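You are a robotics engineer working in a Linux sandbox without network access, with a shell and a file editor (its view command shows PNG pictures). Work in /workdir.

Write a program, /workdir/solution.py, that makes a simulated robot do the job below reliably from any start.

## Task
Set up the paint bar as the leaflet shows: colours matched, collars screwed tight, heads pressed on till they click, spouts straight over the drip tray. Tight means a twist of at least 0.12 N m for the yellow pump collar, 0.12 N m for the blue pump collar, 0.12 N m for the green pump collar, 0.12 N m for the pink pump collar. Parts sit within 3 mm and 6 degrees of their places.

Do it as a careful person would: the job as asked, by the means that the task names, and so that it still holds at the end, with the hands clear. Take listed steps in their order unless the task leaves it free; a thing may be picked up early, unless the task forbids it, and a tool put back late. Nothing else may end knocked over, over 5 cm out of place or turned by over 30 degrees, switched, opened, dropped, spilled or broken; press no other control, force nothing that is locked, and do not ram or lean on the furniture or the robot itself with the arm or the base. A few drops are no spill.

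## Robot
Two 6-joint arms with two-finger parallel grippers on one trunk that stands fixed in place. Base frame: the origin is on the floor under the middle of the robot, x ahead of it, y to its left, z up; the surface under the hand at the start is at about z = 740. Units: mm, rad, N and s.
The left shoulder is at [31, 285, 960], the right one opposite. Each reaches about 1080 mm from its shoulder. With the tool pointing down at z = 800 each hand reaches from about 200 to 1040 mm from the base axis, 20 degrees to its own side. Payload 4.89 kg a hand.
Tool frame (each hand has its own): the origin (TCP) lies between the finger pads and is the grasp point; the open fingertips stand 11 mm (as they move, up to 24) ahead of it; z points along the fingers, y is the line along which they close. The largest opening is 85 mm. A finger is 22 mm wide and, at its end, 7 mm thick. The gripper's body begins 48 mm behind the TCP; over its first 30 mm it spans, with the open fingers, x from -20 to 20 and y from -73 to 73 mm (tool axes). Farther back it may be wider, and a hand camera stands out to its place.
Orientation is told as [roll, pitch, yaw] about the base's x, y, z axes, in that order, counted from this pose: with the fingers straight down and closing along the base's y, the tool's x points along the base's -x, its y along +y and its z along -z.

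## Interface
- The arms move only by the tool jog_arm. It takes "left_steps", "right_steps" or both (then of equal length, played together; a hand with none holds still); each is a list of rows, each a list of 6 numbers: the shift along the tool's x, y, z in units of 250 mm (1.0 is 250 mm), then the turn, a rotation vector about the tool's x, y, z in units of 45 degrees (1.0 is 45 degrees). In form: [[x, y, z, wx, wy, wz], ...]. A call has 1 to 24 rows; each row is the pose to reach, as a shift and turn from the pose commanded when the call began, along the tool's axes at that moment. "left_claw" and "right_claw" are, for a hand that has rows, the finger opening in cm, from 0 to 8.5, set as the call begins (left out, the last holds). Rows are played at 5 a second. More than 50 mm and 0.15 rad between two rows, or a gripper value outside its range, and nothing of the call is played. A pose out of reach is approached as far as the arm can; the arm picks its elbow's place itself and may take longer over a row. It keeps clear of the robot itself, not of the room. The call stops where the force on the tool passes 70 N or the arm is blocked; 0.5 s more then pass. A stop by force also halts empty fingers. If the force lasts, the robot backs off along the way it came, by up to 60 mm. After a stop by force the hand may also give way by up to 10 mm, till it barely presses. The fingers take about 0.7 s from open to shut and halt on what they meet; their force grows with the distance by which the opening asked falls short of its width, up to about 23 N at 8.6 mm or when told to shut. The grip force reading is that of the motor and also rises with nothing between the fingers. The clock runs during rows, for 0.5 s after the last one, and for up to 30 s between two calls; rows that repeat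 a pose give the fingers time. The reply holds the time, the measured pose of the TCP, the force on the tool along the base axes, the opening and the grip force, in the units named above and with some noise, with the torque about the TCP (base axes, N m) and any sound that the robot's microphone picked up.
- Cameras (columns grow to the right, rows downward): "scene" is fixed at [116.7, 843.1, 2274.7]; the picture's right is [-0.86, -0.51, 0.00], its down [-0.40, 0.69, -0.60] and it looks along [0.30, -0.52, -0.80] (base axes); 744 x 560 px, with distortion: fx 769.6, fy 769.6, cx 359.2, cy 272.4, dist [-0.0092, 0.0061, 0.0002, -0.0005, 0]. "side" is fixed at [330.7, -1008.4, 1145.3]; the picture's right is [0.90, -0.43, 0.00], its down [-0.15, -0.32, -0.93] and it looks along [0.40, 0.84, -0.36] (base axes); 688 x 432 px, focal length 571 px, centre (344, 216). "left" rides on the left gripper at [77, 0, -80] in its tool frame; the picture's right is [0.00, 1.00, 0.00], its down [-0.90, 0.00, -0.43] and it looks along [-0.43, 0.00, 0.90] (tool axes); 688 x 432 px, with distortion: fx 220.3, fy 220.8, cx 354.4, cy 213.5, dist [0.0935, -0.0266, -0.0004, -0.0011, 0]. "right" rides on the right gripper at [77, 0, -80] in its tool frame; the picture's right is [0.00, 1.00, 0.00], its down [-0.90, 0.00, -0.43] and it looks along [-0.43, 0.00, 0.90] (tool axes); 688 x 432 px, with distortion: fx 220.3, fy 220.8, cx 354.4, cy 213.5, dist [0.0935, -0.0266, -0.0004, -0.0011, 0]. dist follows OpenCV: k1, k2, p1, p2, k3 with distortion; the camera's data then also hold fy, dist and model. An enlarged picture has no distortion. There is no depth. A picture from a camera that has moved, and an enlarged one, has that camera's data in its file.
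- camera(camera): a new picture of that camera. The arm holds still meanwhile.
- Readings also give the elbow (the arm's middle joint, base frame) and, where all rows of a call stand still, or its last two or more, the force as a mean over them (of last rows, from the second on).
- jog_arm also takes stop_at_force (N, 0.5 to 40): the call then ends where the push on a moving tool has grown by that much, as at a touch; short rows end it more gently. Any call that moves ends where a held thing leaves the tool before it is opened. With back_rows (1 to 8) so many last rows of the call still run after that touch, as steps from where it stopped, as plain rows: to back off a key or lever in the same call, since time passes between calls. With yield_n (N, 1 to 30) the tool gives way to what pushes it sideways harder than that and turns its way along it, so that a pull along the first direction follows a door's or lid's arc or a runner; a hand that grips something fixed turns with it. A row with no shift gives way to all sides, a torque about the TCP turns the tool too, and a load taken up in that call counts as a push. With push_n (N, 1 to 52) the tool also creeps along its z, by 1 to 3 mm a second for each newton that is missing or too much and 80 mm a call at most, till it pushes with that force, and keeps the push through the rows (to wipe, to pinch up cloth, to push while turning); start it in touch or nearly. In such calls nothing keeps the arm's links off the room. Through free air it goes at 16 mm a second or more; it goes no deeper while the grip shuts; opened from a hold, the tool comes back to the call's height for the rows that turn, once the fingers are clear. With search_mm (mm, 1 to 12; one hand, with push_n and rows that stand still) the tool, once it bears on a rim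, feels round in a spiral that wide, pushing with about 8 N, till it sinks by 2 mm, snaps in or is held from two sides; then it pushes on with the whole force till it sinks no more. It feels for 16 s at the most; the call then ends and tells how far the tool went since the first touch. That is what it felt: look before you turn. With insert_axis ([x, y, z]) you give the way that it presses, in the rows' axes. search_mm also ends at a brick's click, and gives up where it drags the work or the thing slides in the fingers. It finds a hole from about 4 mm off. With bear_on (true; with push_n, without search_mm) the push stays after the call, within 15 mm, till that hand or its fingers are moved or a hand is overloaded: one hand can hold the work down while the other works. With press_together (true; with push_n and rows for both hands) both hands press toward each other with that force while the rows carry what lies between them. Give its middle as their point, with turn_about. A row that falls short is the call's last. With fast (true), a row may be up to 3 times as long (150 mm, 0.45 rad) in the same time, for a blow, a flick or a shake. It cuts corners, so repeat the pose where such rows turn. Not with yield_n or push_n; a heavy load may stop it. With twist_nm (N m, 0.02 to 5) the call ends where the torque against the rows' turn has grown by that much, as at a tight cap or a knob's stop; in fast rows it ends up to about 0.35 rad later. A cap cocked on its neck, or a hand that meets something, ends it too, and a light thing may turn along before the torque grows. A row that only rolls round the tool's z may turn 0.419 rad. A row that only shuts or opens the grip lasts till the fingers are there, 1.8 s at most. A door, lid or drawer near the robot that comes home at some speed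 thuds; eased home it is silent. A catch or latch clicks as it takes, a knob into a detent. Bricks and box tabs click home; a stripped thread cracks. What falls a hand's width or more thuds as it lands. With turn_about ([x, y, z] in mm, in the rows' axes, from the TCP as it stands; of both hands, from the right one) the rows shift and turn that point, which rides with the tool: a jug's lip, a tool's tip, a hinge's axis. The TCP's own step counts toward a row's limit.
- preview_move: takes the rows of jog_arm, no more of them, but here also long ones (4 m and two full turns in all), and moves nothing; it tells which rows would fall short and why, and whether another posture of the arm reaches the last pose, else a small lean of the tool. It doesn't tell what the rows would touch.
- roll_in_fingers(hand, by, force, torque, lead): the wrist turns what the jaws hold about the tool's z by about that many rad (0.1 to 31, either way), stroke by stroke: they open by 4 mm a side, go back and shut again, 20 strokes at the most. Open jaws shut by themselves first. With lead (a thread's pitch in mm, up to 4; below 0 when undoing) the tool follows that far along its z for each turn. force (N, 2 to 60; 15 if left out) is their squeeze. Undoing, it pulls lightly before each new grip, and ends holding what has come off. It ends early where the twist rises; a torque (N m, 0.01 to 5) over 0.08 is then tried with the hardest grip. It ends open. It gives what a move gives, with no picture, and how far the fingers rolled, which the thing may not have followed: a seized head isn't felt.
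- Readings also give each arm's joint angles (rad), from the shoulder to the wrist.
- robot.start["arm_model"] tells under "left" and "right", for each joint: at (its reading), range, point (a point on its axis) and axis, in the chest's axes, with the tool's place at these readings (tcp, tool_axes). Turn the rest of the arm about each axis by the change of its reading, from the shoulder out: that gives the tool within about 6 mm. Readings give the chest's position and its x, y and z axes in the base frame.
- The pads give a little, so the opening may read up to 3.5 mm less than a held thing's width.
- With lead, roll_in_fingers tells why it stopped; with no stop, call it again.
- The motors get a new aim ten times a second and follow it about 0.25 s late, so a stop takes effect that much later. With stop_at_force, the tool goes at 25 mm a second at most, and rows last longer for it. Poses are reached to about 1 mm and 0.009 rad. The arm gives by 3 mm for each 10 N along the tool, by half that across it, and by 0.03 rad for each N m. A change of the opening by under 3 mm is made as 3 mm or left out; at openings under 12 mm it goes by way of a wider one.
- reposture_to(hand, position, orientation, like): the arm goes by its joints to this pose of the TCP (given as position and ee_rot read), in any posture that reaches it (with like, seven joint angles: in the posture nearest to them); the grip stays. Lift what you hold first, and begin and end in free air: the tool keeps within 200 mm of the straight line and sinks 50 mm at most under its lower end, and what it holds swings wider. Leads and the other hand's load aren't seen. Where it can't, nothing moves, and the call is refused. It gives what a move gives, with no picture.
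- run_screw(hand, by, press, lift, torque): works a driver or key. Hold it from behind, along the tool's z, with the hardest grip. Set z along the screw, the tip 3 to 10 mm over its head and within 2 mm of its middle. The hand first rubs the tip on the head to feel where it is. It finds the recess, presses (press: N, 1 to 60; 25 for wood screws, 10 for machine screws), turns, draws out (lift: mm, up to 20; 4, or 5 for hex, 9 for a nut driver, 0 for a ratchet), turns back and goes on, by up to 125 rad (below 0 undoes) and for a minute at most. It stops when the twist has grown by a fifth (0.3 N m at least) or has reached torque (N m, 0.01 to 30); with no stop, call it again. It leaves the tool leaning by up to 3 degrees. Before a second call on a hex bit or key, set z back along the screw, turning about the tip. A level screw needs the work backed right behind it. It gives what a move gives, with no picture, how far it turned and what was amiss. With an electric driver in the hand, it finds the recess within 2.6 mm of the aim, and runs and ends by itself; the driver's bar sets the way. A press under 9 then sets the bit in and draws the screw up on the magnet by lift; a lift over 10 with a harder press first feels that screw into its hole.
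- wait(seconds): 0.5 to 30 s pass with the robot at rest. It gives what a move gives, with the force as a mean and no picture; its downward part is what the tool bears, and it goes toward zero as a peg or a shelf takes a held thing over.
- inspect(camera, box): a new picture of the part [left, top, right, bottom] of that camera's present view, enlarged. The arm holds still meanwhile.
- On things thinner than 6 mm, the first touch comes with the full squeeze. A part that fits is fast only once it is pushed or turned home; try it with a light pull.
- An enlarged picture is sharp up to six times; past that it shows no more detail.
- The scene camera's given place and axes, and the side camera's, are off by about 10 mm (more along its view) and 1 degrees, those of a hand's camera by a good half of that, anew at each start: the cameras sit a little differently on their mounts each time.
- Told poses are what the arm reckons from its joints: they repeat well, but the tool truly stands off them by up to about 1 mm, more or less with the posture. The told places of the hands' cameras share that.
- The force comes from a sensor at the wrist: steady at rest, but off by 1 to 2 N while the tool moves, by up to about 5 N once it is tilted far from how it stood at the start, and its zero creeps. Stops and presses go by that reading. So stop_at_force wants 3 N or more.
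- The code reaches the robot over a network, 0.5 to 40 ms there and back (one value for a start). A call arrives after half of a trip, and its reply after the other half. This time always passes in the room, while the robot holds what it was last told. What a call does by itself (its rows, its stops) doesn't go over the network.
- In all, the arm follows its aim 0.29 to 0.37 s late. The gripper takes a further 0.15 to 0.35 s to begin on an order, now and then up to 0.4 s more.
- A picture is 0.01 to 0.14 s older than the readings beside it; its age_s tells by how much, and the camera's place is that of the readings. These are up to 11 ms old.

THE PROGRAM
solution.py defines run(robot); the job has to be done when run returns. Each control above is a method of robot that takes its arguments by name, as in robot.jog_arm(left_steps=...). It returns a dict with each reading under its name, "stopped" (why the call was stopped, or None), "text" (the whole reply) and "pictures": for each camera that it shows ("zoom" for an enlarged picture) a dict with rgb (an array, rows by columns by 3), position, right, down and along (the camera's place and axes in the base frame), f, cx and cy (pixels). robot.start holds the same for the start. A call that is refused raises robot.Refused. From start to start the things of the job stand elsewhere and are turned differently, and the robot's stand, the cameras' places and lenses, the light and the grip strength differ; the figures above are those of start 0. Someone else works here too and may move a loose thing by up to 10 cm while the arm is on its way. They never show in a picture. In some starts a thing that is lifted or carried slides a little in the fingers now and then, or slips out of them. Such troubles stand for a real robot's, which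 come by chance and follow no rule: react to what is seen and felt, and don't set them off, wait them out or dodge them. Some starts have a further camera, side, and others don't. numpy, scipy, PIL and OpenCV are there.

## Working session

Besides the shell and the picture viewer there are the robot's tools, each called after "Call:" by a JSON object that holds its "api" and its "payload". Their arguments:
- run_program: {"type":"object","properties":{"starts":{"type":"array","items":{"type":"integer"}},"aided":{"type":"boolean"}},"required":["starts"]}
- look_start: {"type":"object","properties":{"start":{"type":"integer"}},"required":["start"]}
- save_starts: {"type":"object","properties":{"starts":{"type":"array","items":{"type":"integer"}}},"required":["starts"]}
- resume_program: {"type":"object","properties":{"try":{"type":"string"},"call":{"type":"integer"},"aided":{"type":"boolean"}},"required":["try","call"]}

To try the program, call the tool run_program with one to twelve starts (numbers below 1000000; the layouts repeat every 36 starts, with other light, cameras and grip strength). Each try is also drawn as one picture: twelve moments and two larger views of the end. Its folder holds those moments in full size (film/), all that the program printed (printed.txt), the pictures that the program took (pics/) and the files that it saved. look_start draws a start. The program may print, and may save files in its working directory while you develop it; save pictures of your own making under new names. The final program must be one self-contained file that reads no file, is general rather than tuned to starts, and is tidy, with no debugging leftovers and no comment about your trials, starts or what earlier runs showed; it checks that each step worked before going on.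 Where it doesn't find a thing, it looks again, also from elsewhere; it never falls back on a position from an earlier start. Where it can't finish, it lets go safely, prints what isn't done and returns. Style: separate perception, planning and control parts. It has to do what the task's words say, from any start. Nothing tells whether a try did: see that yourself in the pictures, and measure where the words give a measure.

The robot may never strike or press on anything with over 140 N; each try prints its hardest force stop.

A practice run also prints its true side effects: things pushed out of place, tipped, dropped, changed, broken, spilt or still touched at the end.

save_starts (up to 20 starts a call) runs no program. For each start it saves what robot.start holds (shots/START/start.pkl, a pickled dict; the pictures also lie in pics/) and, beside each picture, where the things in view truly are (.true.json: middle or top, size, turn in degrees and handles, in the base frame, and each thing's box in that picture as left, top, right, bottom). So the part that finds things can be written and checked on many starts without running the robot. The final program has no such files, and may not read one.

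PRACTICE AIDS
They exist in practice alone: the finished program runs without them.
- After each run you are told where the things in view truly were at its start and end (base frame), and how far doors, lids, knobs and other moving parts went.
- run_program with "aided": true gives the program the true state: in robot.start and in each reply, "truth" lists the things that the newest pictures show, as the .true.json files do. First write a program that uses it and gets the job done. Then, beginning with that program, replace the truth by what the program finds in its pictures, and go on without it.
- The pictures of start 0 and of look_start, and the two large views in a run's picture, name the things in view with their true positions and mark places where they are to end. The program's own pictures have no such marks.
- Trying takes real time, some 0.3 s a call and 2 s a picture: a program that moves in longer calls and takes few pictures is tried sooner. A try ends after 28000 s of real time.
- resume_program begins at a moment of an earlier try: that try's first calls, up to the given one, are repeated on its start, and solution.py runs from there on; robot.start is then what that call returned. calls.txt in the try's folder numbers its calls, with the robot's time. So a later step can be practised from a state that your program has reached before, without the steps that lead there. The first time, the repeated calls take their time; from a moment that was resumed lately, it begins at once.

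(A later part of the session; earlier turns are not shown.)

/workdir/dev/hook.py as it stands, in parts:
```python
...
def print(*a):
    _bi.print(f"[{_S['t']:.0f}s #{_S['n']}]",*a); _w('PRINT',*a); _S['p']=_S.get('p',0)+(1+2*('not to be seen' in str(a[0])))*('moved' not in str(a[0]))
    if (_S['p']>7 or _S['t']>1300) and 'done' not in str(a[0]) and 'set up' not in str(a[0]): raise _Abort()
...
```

Call:
{"api": "run_program", "payload": {"starts": [2040,2041,2042,2043,2044,2045,2046,2047,2048,2049,2050,2051]}}

```text
start 2040: the program ran to its end; ended at 917 s after 498 calls; force stops 0; side effects: none; picture: runs/038_start2040/film.png
truly, at the start (base frame, mm): drip tray middle [896.0, 129.0, 750.0], turned 98.0 degrees; square yellow bottle middle [536.0, 263.0, 789.0], turned 156.0 degrees; square blue bottle middle [541.0, 448.0, 789.0], turned -125.0 degrees; square green bottle middle [729.0, 309.0, 789.0], turned -16.0 degrees; square pink bottle middle [849.0, 436.0, 789.0], turned 29.0 degrees; yellow pump collar middle [740.0, -303.0, 756.0], turned 57.0 degrees; yellow pump head middle [525.0, 28.0, 750.0], turned -83.0 degrees; blue pump collar middle [659.0, 90.0, 758.0], turned -91.0 degrees; blue pump head middle [706.0, -368.0, 750.0], turned -39.0 degrees; green pump collar middle [947.0, -241.0, 756.0], turned -67.0 degrees; green pump head middle [905.0, -94.0, 750.0], turned 3.0 degrees; pink pump collar middle [823.0, -458.0, 756.0], turned 124.0 degrees; pink pump head middle [1018.0, -312.0, 750.0], turned 91.0 degrees; pump holder middle [849.0, -275.0, 780.0], turned -90.0 degrees; paint bar stand middle [759.0, 60.0, 758.0], turned -90.0 degrees
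truly, at the end (base frame, mm): drip tray middle [723.0, 59.0, 759.0], turned 90.0 degrees; square yellow bottle middle [792.0, 177.0, 797.0], turned 180.0 degrees; square blue bottle middle [791.0, 98.0, 797.0], turned 179.0 degrees; square green bottle middle [791.0, 21.0, 797.0], turned 0.0 degrees; square pink bottle middle [791.0, -57.0, 797.0], turned -1.0 degrees; yellow pump collar middle [792.0, 177.0, 818.0], turned -25.0 degrees; yellow pump head middle [768.0, 177.0, 872.0], turned -90.0 degrees; blue pump collar middle [791.0, 98.0, 818.0], turned 158.0 degrees; blue pump head middle [768.0, 99.0, 872.0], turned -90.0 degrees; green pump collar middle [791.0, 21.0, 818.0], turned -112.0 degrees; green pump head middle [768.0, 21.0, 872.0], turned -90.0 degrees; pink pump collar middle [791.0, -57.0, 818.0], turned -56.0 degrees; pink pump head middle [767.0, -57.0, 872.0], turned -89.0 degrees
the right hand was stopped on its way: stopped in row 8 (right hand): the held thing left the tool; the commanded pose is now the measured one
the yellow pump is not seen at its place
the fingers missed the green head
the right hand was stopped on its way: stopped in row 7 (right hand): the held thing left the tool; the commanded pose is now the measured one
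The paint bar is set up.

start 2041: the program ran to its end; ended at 824 s after 432 calls; force stops 0; side effects: none; picture: runs/038_start2041/film.png
truly, at the start (base frame, mm): drip tray middle [790.0, 327.0, 750.0], turned 1.0 degrees; square yellow bottle middle [952.0, 455.0, 789.0], turned -75.0 degrees; square blue bottle middle [784.0, 433.0, 789.0], turned 136.0 degrees; square green bottle middle [780.0, 599.0, 789.0], turned 124.0 degrees; square pink bottle middle [928.0, 125.0, 789.0], turned -35.0 degrees; yellow pump collar middle [745.0, -462.0, 756.0], turned -102.0 degrees; yellow pump head middle [576.0, -38.0, 750.0], turned 40.0 degrees; blue pump collar middle [997.0, -266.0, 756.0], turned -137.0 degrees; blue pump head middle [691.0, -390.0, 750.0], turned -150.0 degrees; green pump collar middle [677.0, -238.0, 756.0], turned -1.0 degrees; green pump head middle [673.0, 86.0, 750.0], turned 175.0 degrees; pink pump collar middle [680.0, -25.0, 756.0], turned 122.0 degrees; pink pump head middle [797.0, -337.0, 750.0], turned -36.0 degrees; paint bar stand middle [809.0, 110.0, 758.0], turned -90.0 degrees
truly, at the end (base frame, mm): drip tray middle [772.0, 111.0, 759.0], turned -90.0 degrees; square yellow bottle middle [841.0, 226.0, 797.0], turned -90.0 degrees; square blue bottle middle [841.0, 149.0, 797.0], turned 90.0 degrees; square green bottle middle [841.0, 71.0, 797.0], turned 89.0 degrees; square pink bottle middle [841.0, -7.0, 797.0], turned -1.0 degrees; yellow pump collar middle [841.0, 226.0, 818.0], turned -25.0 degrees; yellow pump head middle [817.0, 226.0, 872.0], turned -90.0 degrees; blue pump collar middle [841.0, 149.0, 818.0], turned 38.0 degrees; blue pump head middle [817.0, 149.0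, 872.0], turned -90.0 degrees; green pump collar middle [841.0, 71.0, 818.0], turned -83.0 degrees; green pump head middle [817.0, 71.0, 872.0], turned -90.0 degrees; pink pump collar middle [841.0, -7.0, 818.0], turned -69.0 degrees; pink pump head middle [818.0, -7.0, 872.0], turned -90.0 degrees
something has moved at the blue pump
the fingers missed the pink head
The paint bar is set up.

start 2042: the program ran to its end; ended at 843 s after 452 calls; force stops 0; side effects: none; picture: runs/038_start2042/film.png
truly, at the start (base frame, mm): drip tray middle [906.0, 188.0, 750.0], turned -160.0 degrees; square yellow bottle middle [525.0, 224.0, 789.0], turned 11.0 degrees; square blue bottle middle [644.0, 312.0, 789.0], turned 126.0 degrees; square green bottle middle [832.0, 322.0, 789.0], turned 4.0 degrees; square pink bottle middle [866.0, 41.0, 789.0], turned -15.0 degrees; yellow pump collar middle [900.0, -483.0, 757.0], turned 35.0 degrees; yellow pump head middle [471.0, -385.0, 750.0], turned -152.0 degrees; blue pump collar middle [689.0, -298.0, 756.0], turned -135.0 degrees; blue pump head middle [706.0, -436.0, 750.0], turned -19.0 degrees; green pump collar middle [592.0, -355.0, 756.0], turned 149.0 degrees; green pump head middle [882.0, -172.0, 750.0], turned 43.0 degrees; pink pump collar middle [922.0, -379.0, 756.0], turned -143.0 degrees; pink pump head middle [534.0, -611.0, 750.0], turned 67.0 degrees; pump holder middle [799.0, -411.0, 780.0], turned -89.0 degrees; paint bar stand middle [709.0, -90.0, 758.0], turned -90.0 degrees
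truly, at the end (base frame, mm): drip tray middle [673.0, -91.0, 759.0], turned -90.0 degrees; square yellow bottle middle [741.0, 27.0, 797.0], turned -1.0 degrees; square blue bottle middle [741.0, -51.0, 797.0], turned 89.0 degrees; square green bottle middle [741.0, -129.0, 797.0], turned -1.0 degrees; square pink bottle middle [741.0, -207.0, 797.0], turned -1.0 degrees; yellow pump collar middle [741.0, 27.0, 818.0], turned 114.0 degrees; yellow pump head middle [717.0, 27.0, 872.0], turned -90.0 degrees; blue pump collar middle [741.0, -51.0, 818.0], turned -84.0 degrees; blue pump head middle [718.0, -51.0, 872.0], turned -89.0 degrees; green pump collar middle [741.0, -129.0, 818.0], turned -53.0 degrees; green pump head middle [718.0, -129.0, 872.0], turned -90.0 degrees; pink pump collar middle [741.0, -207.0, 818.0], turned -53.0 degrees; pink pump head middle [718.0, -207.0, 872.0], turned -90.0 degrees
the fingers missed the green head
The paint bar is set up.

start 2043: the program ran to its end; ended at 826 s after 444 calls; force stops 0; side effects: none; picture: runs/038_start2043/film.png
truly, at the start (base frame, mm): drip tray middle [747.0, 122.0, 750.0], turned -4.0 degrees; square yellow bottle middle [885.0, 234.0, 789.0], turned -53.0 degrees; square blue bottle middle [662.0, 436.0, 789.0], turned 147.0 degrees; square green bottle middle [544.0, 193.0, 789.0], turned -160.0 degrees; square pink bottle middle [627.0, 303.0, 789.0], turned 81.0 degrees; yellow pump collar middle [492.0, -362.0, 756.0], turned -164.0 degrees; yellow pump head middle [579.0, -226.0, 750.0], turned -177.0 degrees; blue pump collar middle [849.0, -196.0, 756.0], turned -23.0 degrees; blue pump head middle [623.0, -517.0, 750.0], turned -94.0 degrees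; green pump collar middle [515.0, -471.0, 756.0], turned 15.0 degrees; green pump head middle [867.0, -121.0, 750.0], turned -82.0 degrees; pink pump collar middle [837.0, -458.0, 764.0], turned -114.0 degrees; pink pump head middle [612.0, -402.0, 750.0], turned -53.0 degrees; pump holder middle [799.0, -425.0, 780.0], turned -90.0 degrees; paint bar stand middle [709.0, -90.0, 758.0], turned -90.0 degrees
truly, at the end (base frame, mm): drip tray middle [672.0, -91.0, 759.0], turned 90.0 degrees; square yellow bottle middle [741.0, 27.0, 797.0], turned -91.0 degrees; square blue bottle middle [741.0, -51.0, 797.0], turned 90.0 degrees; square green bottle middle [741.0, -129.0, 797.0], turned 179.0 degrees; square pink bottle middle [741.0, -207.0, 797.0], turned 90.0 degrees; yellow pump collar middle [741.0, 27.0, 818.0], turned -84.0 degrees; yellow pump head middle [718.0, 27.0, 872.0], turned -90.0 degrees; blue pump collar middle [741.0, -51.0, 818.0], turned -70.0 degrees; blue pump head middle [717.0, -51.0, 872.0], turned -90.0 degrees; green pump collar middle [741.0, -129.0, 818.0], turned -17.0 degrees; green pump head middle [718.0, -129.0, 872.0], turned -90.0 degrees; pink pump collar middle [741.0, -207.0, 818.0], turned 36.0 degrees; pink pump head middle [718.0, -207.0, 872.0], turned -90.0 degrees
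the right hand was stopped on its way: stopped in row 10 (right hand): the held thing left the tool; the commanded pose is now the measured one
something has moved at the yellow head
something has moved at the yellow head
The paint bar is set up.

start 2044: the program ran to its end; ended at 795 s after 429 calls; force stops 0; side effects: none; picture: runs/038_start2044/film.png
truly, at the start (base frame, mm): drip tray middle [662.0, 277.0, 750.0], turned 0.0 degrees; square yellow bottle middle [850.0, 367.0, 789.0], turned 27.0 degrees; square blue bottle middle [713.0, 506.0, 789.0], turned -40.0 degrees; square green bottle middle [598.0, 389.0, 789.0], turned 157.0 degrees; square pink bottle middle [513.0, 181.0, 789.0], turned 7.0 degrees; yellow pump collar middle [826.0, -216.0, 756.0], turned 169.0 degrees; yellow pump head middle [578.0, -343.0, 750.0], turned -36.0 degrees; blue pump collar middle [805.0, -456.0, 756.0], turned -52.0 degrees; blue pump head middle [451.0, -91.0, 750.0], turned -90.0 degrees; green pump collar middle [719.0, -322.0, 756.0], turned -116.0 degrees; green pump head middle [791.0, -8.0, 750.0], turned 167.0 degrees; pink pump collar middle [705.0, -220.0, 756.0], turned -170.0 degrees; pink pump head middle [866.0, -364.0, 750.0], turned 15.0 degrees; pump holder middle [774.0, -315.0, 780.0], turned -84.0 degrees; paint bar stand middle [659.0, 60.0, 758.0], turned -90.0 degrees
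truly, at the end (base frame, mm): drip tray middle [624.0, 59.0, 759.0], turned 90.0 degrees; square yellow bottle middle [691.0, 177.0, 797.0], turned 0.0 degrees; square blue bottle middle [691.0, 99.0, 797.0], turned -90.0 degrees; square green bottle middle [691.0, 21.0, 797.0], turned 89.0 degrees; square pink bottle middle [691.0, -57.0, 797.0], turned -1.0 degrees; yellow pump collar middle [691.0, 177.0, 818.0], turned -55.0 degrees; yellow pump head middle [668.0, 177.0, 872.0], turned -90.0 degrees; blue pump collar middle [691.0, 99.0, 818.0], turned -115.0 degrees; blue pump head middle [668.0, 99.0, 872.0], turned -90.0 degrees; green pump collar middle [691.0, 21.0, 818.0], turned 24.0 degrees; green pump head middle [667.0, 21.0, 872.0], turned -90.0 degrees; pink pump collar middle [691.0, -57.0, 818.0], turned -84.0 degrees; pink pump head middle [667.0, -57.0, 872.0], turned -90.0 degrees
the tray did not come along
The paint bar is set up.

start 2045: the program ran to its end; ended at 981 s after 506 calls; force stops 0; side effects: none; picture: runs/038_start2045/film.png
truly, at the start (base frame, mm): drip tray middle [860.0, 227.0, 750.0], turned -4.0 degrees; square yellow bottle middle [683.0, 354.0, 789.0], turned -139.0 degrees; square blue bottle middle [660.0, 90.0, 789.0], turned 22.0 degrees; square green bottle middle [779.0, 329.0, 789.0], turned 121.0 degrees; square pink bottle middle [1106.0, 252.0, 789.0], turned -154.0 degrees; yellow pump collar middle [998.0, -270.0, 756.0], turned 172.0 degrees; yellow pump head middle [813.0, -209.0, 750.0], turned -11.0 degrees; blue pump collar middle [942.0, -47.0, 756.0], turned -75.0 degrees; blue pump head middle [826.0, -470.0, 750.0], turned -150.0 degrees; green pump collar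 middle [843.0, -437.0, 756.0], turned -168.0 degrees; green pump head middle [647.0, -168.0, 750.0], turned 80.0 degrees; pink pump collar middle [839.0, -555.0, 756.0], turned -35.0 degrees; pink pump head middle [818.0, -338.0, 750.0], turned 172.0 degrees; paint bar stand middle [809.0, 10.0, 758.0], turned -90.0 degrees
truly, at the end (base frame, mm): drip tray middle [772.0, 9.0, 759.0], turned 90.0 degrees; square yellow bottle middle [841.0, 127.0, 797.0], turned -90.0 degrees; square blue bottle middle [841.0, 49.0, 797.0], turned 0.0 degrees; square green bottle middle [841.0, -29.0, 797.0], turned 89.0 degrees; square pink bottle middle [841.0, -107.0, 797.0], turned -179.0 degrees; yellow pump collar middle [841.0, 127.0, 818.0], turned 95.0 degrees; yellow pump head middle [818.0, 127.0, 872.0], turned -90.0 degrees; blue pump collar middle [841.0, 49.0, 818.0], turned 34.0 degrees; blue pump head middle [818.0, 49.0, 872.0], turned -90.0 degrees; green pump collar middle [841.0, -29.0, 818.0], turned 40.0 degrees; green pump head middle [818.0, -29.0, 872.0], turned -90.0 degrees; pink pump collar middle [841.0, -107.0, 818.0], turned -116.0 degrees; pink pump head middle [817.0, -107.0, 872.0], turned -90.0 degrees
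the left hand was stopped on its way: stopped in row 8 (left hand): the held thing left the tool; the commanded pose is now the measured one
something has moved at the yellow pump
something has moved at the pink head
the right hand was stopped on its way: stopped in row 6 (right hand): the held thing left the tool; the commanded pose is now the measured one
The paint bar is set up.

start 2046: the program ran to its end; ended at 808 s after 427 calls; force stops 0; side effects: none; picture: runs/038_start2046/film.png
truly, at the start (base frame, mm): drip tray middle [742.0, 259.0, 750.0], turned -3.0 degrees; square yellow bottle middle [750.0, 367.0, 789.0], turned -129.0 degrees; square blue bottle middle [664.0, 373.0, 789.0], turned -88.0 degrees; square green bottle middle [863.0, 66.0, 789.0], turned 5.0 degrees; square pink bottle middle [570.0, 119.0, 789.0], turned 39.0 degrees; yellow pump collar middle [588.0, -252.0, 756.0], turned 129.0 degrees; yellow pump head middle [919.0, -276.0, 750.0], turned -138.0 degrees; blue pump collar middle [878.0, -433.0, 756.0], turned -55.0 degrees; blue pump head middle [472.0, -445.0, 750.0], turned -40.0 degrees; green pump collar middle [683.0, -389.0, 756.0], turned -124.0 degrees; green pump head middle [607.0, -467.0, 750.0], turned -80.0 degrees; pink pump collar middle [872.0, -146.0, 756.0], turned -7.0 degrees; pink pump head middle [677.0, -212.0, 750.0], turned -7.0 degrees; pump holder middle [799.0, -325.0, 780.0], turned -90.0 degrees; paint bar stand middle [709.0, 10.0, 758.0], turned -90.0 degrees; leaflet middle [1027.0, 31.0, 873.0], turned -89.0 degrees
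truly, at the end (base frame, mm): drip tray middle [673.0, 9.0, 759.0], turned -90.0 degrees; square yellow bottle middle [741.0, 127.0, 797.0], turned 179.0 degrees; square blue bottle middle [741.0, 49.0, 797.0], turned -90.0 degrees; square green bottle middle [741.0, -29.0, 797.0], turned -1.0 degrees; square pink bottle middle [741.0, -107.0, 797.0], turned 0.0 degrees; yellow pump collar middle [741.0, 127.0, 818.0], turned -42.0 degrees; yellow pump head middle [717.0, 127.0, 872.0], turned -90.0 degrees; blue pump collar middle [741.0, 49.0, 818.0], turned -176.0 degrees; blue pump head middle [718.0, 49.0, 872.0], turned -90.0 degrees; green pump collar middle [741.0, -29.0, 818.0], turned 35.0 degrees; green pump head middle [717.0, -29.0, 872.0], turned -90.0 degrees; pink pump collar middle [741.0, -107.0, 818.0], turned -112.0 degrees; pink pump head middle [717.0, -107.0, 872.0], turned -90.0 degrees
the blue pump did not come along
The paint bar is set up.

start 2047: the program ran to its end; ended at 1396 s after 692 calls; force stops 0; side effects: none; picture: runs/038_start2047/film.png
truly, at the start (base frame, mm): drip tray middle [948.0, 247.0, 750.0], turned -9.0 degrees; square yellow bottle middle [674.0, 161.0, 789.0], turned -29.0 degrees; square blue bottle middle [790.0, 433.0, 789.0], turned 121.0 degrees; square green bottle middle [724.0, 279.0, 789.0], turned 30.0 degrees; square pink bottle middle [951.0, 373.0, 789.0], turned -103.0 degrees; yellow pump collar middle [724.0, -452.0, 756.0], turned 56.0 degrees; yellow pump head middle [732.0, -337.0, 750.0], turned 129.0 degrees; blue pump collar middle [913.0, -258.0, 803.0], turned 88.0 degrees; blue pump head middle [863.0, -540.0, 750.0], turned -179.0 degrees; green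 pump collar middle [737.0, -232.0, 756.0], turned 4.0 degrees; green pump head middle [704.0, -118.0, 750.0], turned -44.0 degrees; pink pump collar middle [930.0, -582.0, 756.0], turned 102.0 degrees; pink pump head middle [1023.0, -373.0, 750.0], turned 3.0 degrees; pump holder middle [949.0, -375.0, 780.0], turned -90.0 degrees
truly, at the end (base frame, mm): drip tray middle [824.0, -41.0, 759.0], turned 90.0 degrees; square yellow bottle middle [891.0, 77.0, 797.0], turned -1.0 degrees; square blue bottle middle [892.0, -1.0, 797.0], turned 90.0 degrees; square green bottle middle [891.0, -79.0, 797.0], turned -1.0 degrees; square pink bottle middle [891.0, -157.0, 797.0], turned -89.0 degrees; yellow pump collar middle [891.0, 77.0, 818.0], turned -70.0 degrees; yellow pump head middle [868.0, 77.0, 872.0], turned -90.0 degrees; blue pump collar middle [892.0, -1.0, 818.0], turned -70.0 degrees; blue pump head middle [868.0, -1.0, 872.0], turned -90.0 degrees; green pump collar middle [891.0, -79.0, 818.0], turned -71.0 degrees; green pump head middle [868.0, -79.0, 872.0], turned -90.0 degrees; pink pump collar middle [891.0, -157.0, 818.0], turned -58.0 degrees; pink pump head middle [868.0, -157.0, 872.0], turned -90.0 degrees
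the right hand was stopped on its way: stopped in row 6 (right hand): the held thing left the tool; the commanded pose is now the measured one
the yellow pump did not come along
the green pump did not come along
the pink pump is not seen at its place
the tray did not come along
the right hand was stopped on its way: stopped in row 8 (right hand): the held thing left the tool; the commanded pose is now the measured one
the right hand was stopped on its way: stopped in row 7 (right hand): the held thing left the tool; the commanded pose is now the measured one
the right hand was stopped on its way: stopped in row 11 (right hand): the held thing left the tool; the commanded pose is now the measured one
The paint bar is set up.

start 2048: the program ran to its end; ended at 987 s after 527 calls; force stops 0; side effects: none; picture: runs/038_start2048/film.png
truly, at the start (base frame, mm): drip tray middle [699.0, 282.0, 750.0], turned -6.0 degrees; square yellow bottle middle [708.0, 367.0, 789.0], turned -132.0 degrees; square blue bottle middle [615.0, 391.0, 789.0], turned -76.0 degrees; square green bottle middle [898.0, 362.0, 789.0], turned -89.0 degrees; square pink bottle middle [780.0, 480.0, 789.0], turned 56.0 degrees; yellow pump collar middle [883.0, -230.0, 756.0], turned 7.0 degrees; yellow pump head middle [532.0, -5.0, 750.0], turned -133.0 degrees; blue pump collar middle [893.0, -312.0, 756.0], turned 84.0 degrees; blue pump head middle [643.0, -418.0, 750.0], turned 127.0 degrees; green pump collar middle [878.0, -443.0, 756.0], turned 24.0 degrees; green pump head middle [536.0, -124.0, 750.0], turned -57.0 degrees; pink pump collar middle [846.0, -127.0, 756.0], turned -157.0 degrees; pink pump head middle [681.0, -298.0, 750.0], turned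 149.0 degrees; paint bar stand middle [709.0, 60.0, 758.0], turned -90.0 degrees; pump holder middle [814.0, -320.0, 780.0], turned -89.0 degrees
truly, at the end (base frame, mm): drip tray middle [672.0, 63.0, 759.0], turned 90.0 degrees; square yellow bottle middle [741.0, 178.0, 797.0], turned 179.0 degrees; square blue bottle middle [741.0, 101.0, 797.0], turned -90.0 degrees; square green bottle middle [740.0, 22.0, 797.0], turned -91.0 degrees; square pink bottle middle [740.0, -56.0, 797.0], turned -1.0 degrees; yellow pump collar middle [741.0, 178.0, 818.0], turned -86.0 degrees; yellow pump head middle [718.0, 178.0, 872.0], turned -90.0 degrees; blue pump collar middle [741.0, 101.0, 818.0], turned -55.0 degrees; blue pump head middle [717.0, 101.0, 871.0], turned -90.0 degrees; green pump collar middle [740.0, 22.0, 818.0], turned -138.0 degrees; green pump head middle [717.0, 22.0, 872.0], turned -90.0 degrees; pink pump collar middle [740.0, -56.0, 818.0], turned -55.0 degrees; pink pump head middle [717.0, -56.0, 872.0], turned -90.0 degrees
the tray did not come along
the right hand was stopped on its way: stopped in row 7 (right hand): the held thing left the tool; the commanded pose is now the measured one
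something has moved at the blue head
The paint bar is set up.

start 2049: the program ran to its end; ended at 963 s after 505 calls; force stops 0; side effects: none; picture: runs/038_start2049/film.png
truly, at the start (base frame, mm): drip tray middle [809.0, 187.0, 750.0], turned 4.0 degrees; square yellow bottle middle [866.0, 333.0, 789.0], turned 126.0 degrees; square blue bottle middle [1098.0, 211.0, 789.0], turned 10.0 degrees; square green bottle middle [696.0, 285.0, 789.0], turned -73.0 degrees; square pink bottle middle [798.0, 490.0, 789.0], turned 177.0 degrees; yellow pump collar middle [743.0, -155.0, 756.0], turned 133.0 degrees; yellow pump head middle [719.0, 39.0, 750.0], turned -139.0 degrees; blue pump collar middle [1002.0, 49.0, 756.0], turned 34.0 degrees; blue pump head middle [839.0, -546.0, 750.0], turned 96.0 degrees; green pump collar middle [743.0, -474.0, 756.0], turned -59.0 degrees; green pump head middle [866.0, -270.0, 750.0], turned -171.0 degrees; pink pump collar middle [1025.0, -180.0, 756.0], turned 57.0 degrees; pink pump head middle [862.0, -384.0, 750.0], turned -138.0 degrees
truly, at the end (base frame, mm): drip tray middle [823.0, -40.0, 759.0], turned -90.0 degrees; square yellow bottle middle [890.0, 78.0, 797.0], turned 89.0 degrees; square blue bottle middle [890.0, 0.0, 797.0], turned -1.0 degrees; square green bottle middle [890.0, -78.0, 797.0], turned -90.0 degrees; square pink bottle middle [891.0, -156.0, 797.0], turned -180.0 degrees; yellow pump collar middle [890.0, 78.0, 818.0], turned 133.0 degrees; yellow pump head middle [867.0, 78.0, 872.0], turned -90.0 degrees; blue pump collar middle [890.0, 0.0, 818.0], turned -107.0 degrees; blue pump head middle [867.0, 0.0, 872.0], turned -90.0 degrees; green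 pump collar middle [890.0, -78.0, 818.0], turned -114.0 degrees; green pump head middle [867.0, -78.0, 872.0], turned -90.0 degrees; pink pump collar middle [891.0, -156.0, 818.0], turned -116.0 degrees; pink pump head middle [867.0, -156.0, 872.0], turned -90.0 degrees
The paint bar is set up.

start 2050: the program ran to its end; ended at 789 s after 429 calls; force stops 0; side effects: none; picture: runs/038_start2050/film.png
truly, at the start (base frame, mm): drip tray middle [801.0, 269.0, 750.0], turned -92.0 degrees; square yellow bottle middle [676.0, 424.0, 789.0], turned 112.0 degrees; square blue bottle middle [588.0, 432.0, 789.0], turned 54.0 degrees; square green bottle middle [643.0, 275.0, 789.0], turned 155.0 degrees; square pink bottle middle [492.0, 115.0, 789.0], turned 101.0 degrees; yellow pump collar middle [799.0, -538.0, 756.0], turned -38.0 degrees; yellow pump head middle [456.0, -569.0, 750.0], turned -26.0 degrees; blue pump collar middle [802.0, 37.0, 756.0], turned -106.0 degrees; blue pump head middle [845.0, -352.0, 750.0], turned 141.0 degrees; green pump collar middle [526.0, -359.0, 756.0], turned 108.0 degrees; green pump head middle [667.0, -287.0, 750.0], turned 8.0 degrees; pink pump collar middle [614.0, -403.0, 756.0], turned -79.0 degrees; pink pump head middle [671.0, -592.0, 750.0], turned 155.0 degrees; pump holder middle [749.0, -384.0, 780.0], turned -94.0 degrees; paint bar stand middle [659.0, -40.0, 758.0], turned -90.0 degrees
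truly, at the end (base frame, mm): drip tray middle [622.0, -40.0, 759.0], turned -90.0 degrees; square yellow bottle middle [691.0, 77.0, 797.0], turned 89.0 degrees; square blue bottle middle [691.0, -1.0, 797.0], turned -1.0 degrees; square green bottle middle [692.0, -79.0, 797.0], turned 90.0 degrees; square pink bottle middle [691.0, -157.0, 797.0], turned 90.0 degrees; yellow pump collar middle [691.0, 77.0, 818.0], turned -116.0 degrees; yellow pump head middle [668.0, 77.0, 872.0], turned -90.0 degrees; blue pump collar middle [691.0, -1.0, 818.0], turned 65.0 degrees; blue pump head middle [668.0, -1.0, 872.0], turned -91.0 degrees; green pump collar middle [692.0, -79.0, 818.0], turned -56.0 degrees; green pump head middle [668.0, -79.0, 872.0], turned -90.0 degrees; pink pump collar middle [691.0, -157.0, 818.0], turned 50.0 degrees; pink pump head middle [668.0, -157.0, 872.0], turned -91.0 degrees; pump holder middle [749.0, -384.0, 780.0], turned -94.0 degrees
The paint bar is set up.

start 2051: the program ran to its end; ended at 755 s after 399 calls; force stops 0; side effects: none; picture: runs/038_start2051/film.png
truly, at the start (base frame, mm): drip tray middle [834.0, 266.0, 750.0], turned 2.0 degrees; square yellow bottle middle [800.0, 478.0, 789.0], turned 30.0 degrees; square blue bottle middle [615.0, 358.0, 789.0], turned -149.0 degrees; square green bottle middle [915.0, 55.0, 789.0], turned -172.0 degrees; square pink bottle middle [936.0, 378.0, 789.0], turned 40.0 degrees; yellow pump collar middle [741.0, -243.0, 756.0], turned 77.0 degrees; yellow pump head middle [624.0, -3.0, 750.0], turned -146.0 degrees; blue pump collar middle [809.0, -480.0, 756.0], turned -104.0 degrees; blue pump head middle [641.0, -435.0, 750.0],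 turned -66.0 degrees; green pump collar middle [715.0, -328.0, 756.0], turned -44.0 degrees; green pump head middle [675.0, -513.0, 750.0], turned -178.0 degrees; pink pump collar middle [638.0, -246.0, 756.0], turned 49.0 degrees; pink pump head middle [948.0, -385.0, 750.0], turned -6.0 degrees; pump holder middle [849.0, -325.0, 780.0], turned -90.0 degrees; paint bar stand middle [759.0, 10.0, 758.0], turned -90.0 degrees
truly, at the end (base frame, mm): drip tray middle [723.0, 9.0, 759.0], turned -90.0 degrees; square yellow bottle middle [791.0, 126.0, 797.0], turned 0.0 degrees; square blue bottle middle [791.0, 49.0, 797.0], turned 179.0 degrees; square green bottle middle [791.0, -29.0, 797.0], turned -179.0 degrees; square pink bottle middle [791.0, -107.0, 797.0], turned 0.0 degrees; yellow pump collar middle [791.0, 126.0, 818.0], turned -66.0 degrees; yellow pump head middle [767.0, 126.0, 872.0], turned -90.0 degrees; blue pump collar middle [791.0, 49.0, 818.0], turned -145.0 degrees; blue pump head middle [768.0, 49.0, 872.0], turned -90.0 degrees; green pump collar middle [791.0, -29.0, 818.0], turned -116.0 degrees; green pump head middle [768.0, -29.0, 872.0], turned -90.0 degrees; pink pump collar middle [791.0, -107.0, 818.0], turned -106.0 degrees; pink pump head middle [768.0, -107.0, 872.0], turned -90.0 degrees
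The paint bar is set up.
```

```bash
cd /workdir; cat > /tmp/t5.py <<'E'
import glob,cv2,numpy as np,sys
ims=[]
for d in sorted(glob.glob(f'runs/{sys.argv[1]}_*')):
    im=cv2.imread(sorted(glob.glob(d+'/film/*.png'))[-1]); h,w=im.shape[:2]
    c=cv2.resize(im[int(.1*h):int(.85*h),int(.2*w):int(.95*w)],(420,316),interpolation=cv2.INTER_CUBIC); cv2.putText(c,d[-4:],(8,26),0,.8,(0,0,255),2); ims.append(c)
cv2.imwrite('view/ends.png',np.vstack([np.hstack(ims[i:i+4]) for i in range(0,12,4)]))
E
python /tmp/t5.py 038
```

```text
(no output)
```

View /workdir/view/ends.png

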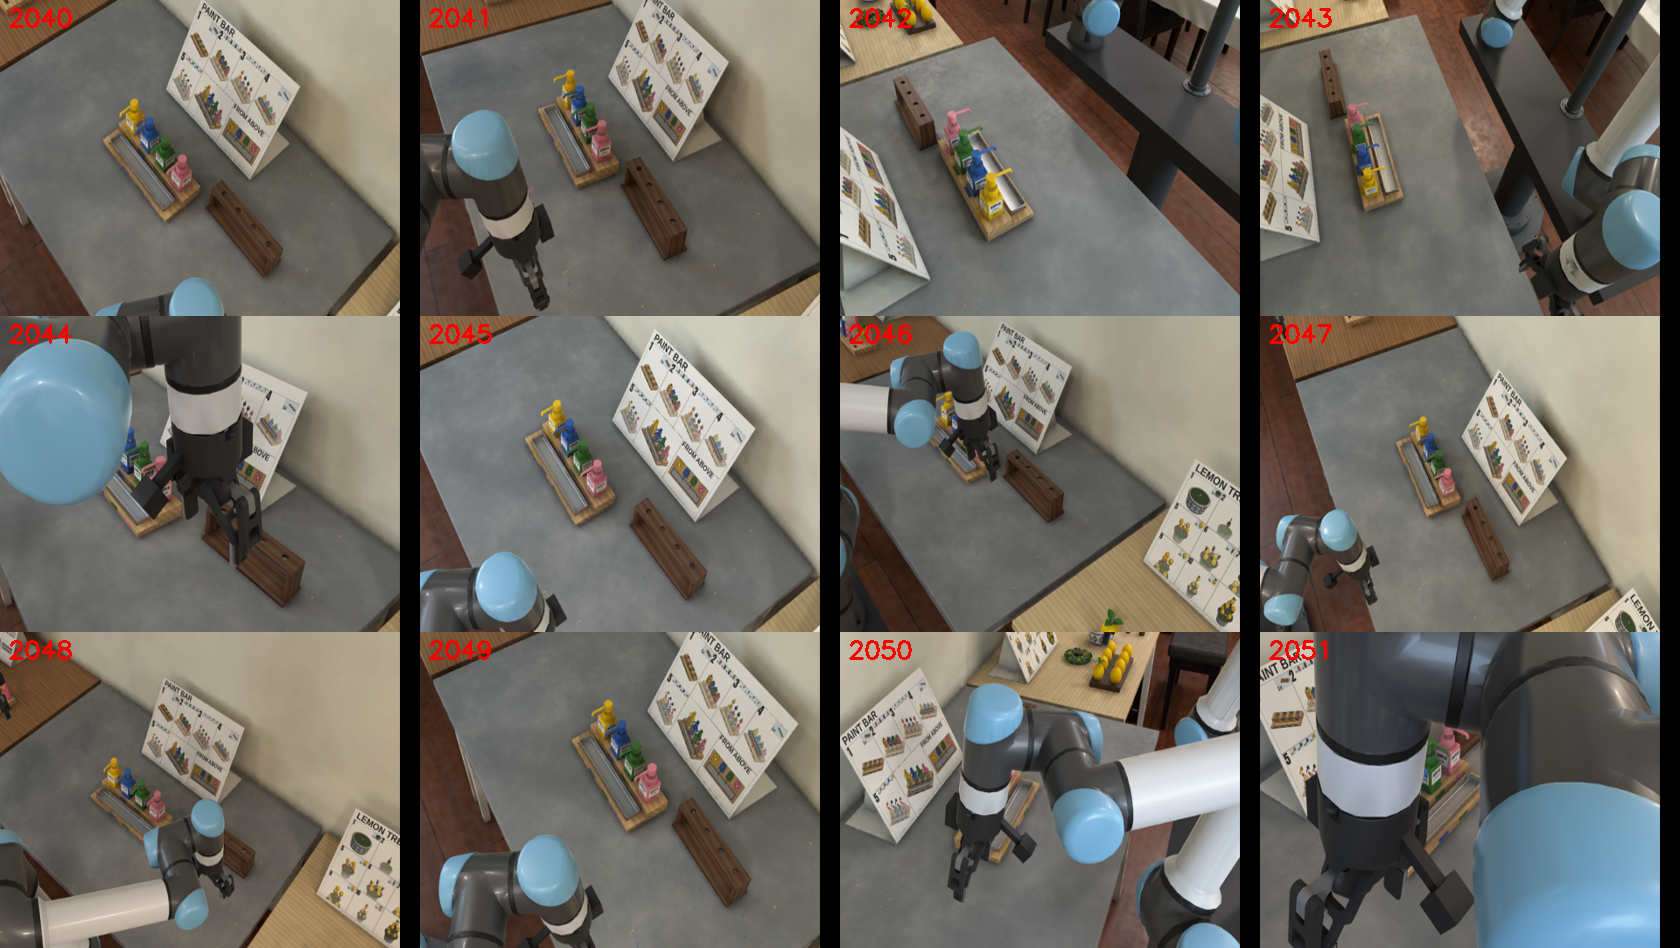

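```bash
cd /workdir && cmp solution.py runs/038_start2051/solution.py && echo same && wc -l solution.py && ls runs | grep -E "^03[578]_" | wc -l && echo "--- slips" && grep -lE "left the tool|did not come along|slipped out" runs/03[578]_*/printed.txt | sed 's/.*start//; s/\/.*//' | tr '\n' ' ' && echo && grep -lE "left the tool|did not come along|slipped out" runs/03[578]_*/printed.txt | wc -l && echo "--- all distinct messages" && cat runs/03[578]_*/printed.txt | sed -E 's/[0-9]+(\.[0-9]+)?/N/g; s/(yellow|blue|green|pink)/C/g' | sort | uniq -c | sort -rn | head -50
```

```text
same
2320 solution.py
36
--- slips
2016 2020 2022 2023 2027 2028 2029 2030 2032 2033 2035 2037 2039 2040 2043 2044 2045 2046 2047 2048 
20
--- all distinct messages
     36 The paint bar is set up.
     18 the right hand was stopped on its way: stopped in row N (right hand): the held thing left the tool; the commanded pose is now the measured one
     15 something has moved at the C pump
     13 the left hand was stopped on its way: stopped in row N (left hand): the held thing left the tool; the commanded pose is now the measured one
     10 something has moved at the C head
      7 the fingers missed the C head
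      6 the C pump is not seen at its place
      4 the C pump did not come along
      3 the tray did not come along
      3 the C head is not seen at its place
      3 something has moved at the C bottle
      2 something has moved at the tray
      1 the tray has slipped out
      1 the fingers missed the tray
      1 the C head did not come along
      1 the C bottle did not come along
```

```bash
cd /workdir && python -c "import ast,sys; ast.parse(open('solution.py').read()); print('parses')" && grep -nE "open\(|truth|pickle|np\.load|imread|imwrite|\.save\(" solution.py | head; grep -niE "start [0-9]|trial|earlier run|debug" solution.py | head; sed -n 1,40p solution.py; ls runs/038_start2051
```

```text
parses
637:    trial = [body.at(start @ inv(bodies[0].pose) @ body.pose) for body in bodies]
638:    fit(trial, spread, views, scenery, radii, axes)
639:    return agreement(trial, views, scenery), trial[0].pose
712:        trial = body.at(start)
713:        score, trial.pose = refine([trial], start, spread_of(trial), views, known, radii)
714:        return score - handicap - 0.03 * max(misfit(trial, known) - 2, 0), trial.pose
737:        camera.correction, trial = EYE, stand.at(stand.pose @ shift(*offset))
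738:        fit([trial], RESTING, own, [], (16, 12, 9, 6, 4, 3, 2, 1.5, 1.2), camera=camera)
739:        tries.append((agreement([trial], own, []), trial.pose, camera.correction))
"""Sets up the paint bar: bottles, pump collars, drip tray and pump heads, in the leaflet's order.

Parts of this file: shapes, perception, planning, control, and the job that uses them.
Lengths are in mm. A pose is a 4 x 4 matrix, in the base frame unless something else is said.
"""
from collections import namedtuple
from functools import lru_cache, partial
from itertools import islice, product

import cv2
import numpy as np
from numpy.linalg import inv, norm
from scipy.ndimage import gaussian_filter1d
from scipy.optimize import linear_sum_assignment
from scipy.spatial.transform import Rotation

TABLE = 740.0
COLOURS = ("yellow", "blue", "green", "pink")


class Trouble(Exception):
    """A step did not go as it should."""


# ======================================================================================
# Shapes: poses, convex pieces, and the things and the gripper built from them
# ======================================================================================

EYE = np.eye(4)
UP = np.array([0.0, 0.0, 1.0])
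DOWNWARD = np.diag([-1.0, 1.0, -1.0, 1.0])


def frame(position=(0, 0, 0), rotvec=(0, 0, 0)):
    """Pose, or stack of poses, from position and rotation vector."""
    position, rotvec = np.broadcast_arrays(np.asarray(position, float), np.asarray(rotvec, float))
    pose = np.tile(EYE, position.shape[:-1] + (1, 1))
    turned = Rotation.from_rotvec(rotvec.reshape(-1, 3).copy()).as_matrix()
    pose[..., :3, :3] = turned.reshape(position.shape + (3,))
    pose[..., :3, 3] = position
calls.txt
film
film.png
pics
printed.txt
solution.py
```

```bash
cd /workdir && for p in "left the tool|did not come along|slipped out" "fingers missed" "something has moved" "not seen at its place"; do echo "$p: $(grep -lE "$p" runs/03[578]_*/printed.txt | wc -l) -> $(grep -lE "$p" runs/03[578]_*/printed.txt | sed 's/.*start//; s/\/.*//' | tr '\n' ' ')"; done; echo "no trouble at all: $(for f in runs/03[578]_*/printed.txt; do [ $(grep -vc 'The paint bar is set up' $f) -eq 0 ] && echo x; done | wc -l)"; for d in runs/03[578]_*; do cmp -s solution.py $d/solution.py || echo "differs: $d"; done; echo checked
```

```text
left the tool|did not come along|slipped out: 20 -> 2016 2020 2022 2023 2027 2028 2029 2030 2032 2033 2035 2037 2039 2040 2043 2044 2045 2046 2047 2048 
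fingers missed: 8 -> 2023 2029 2036 2037 2038 2040 2041 2042 
something has moved: 19 -> 2016 2020 2021 2022 2024 2026 2027 2028 2030 2033 2034 2035 2036 2038 2039 2041 2043 2045 2048 
not seen at its place: 8 -> 2020 2022 2024 2033 2034 2036 2040 2047 
no trouble at all: 8
checked
```

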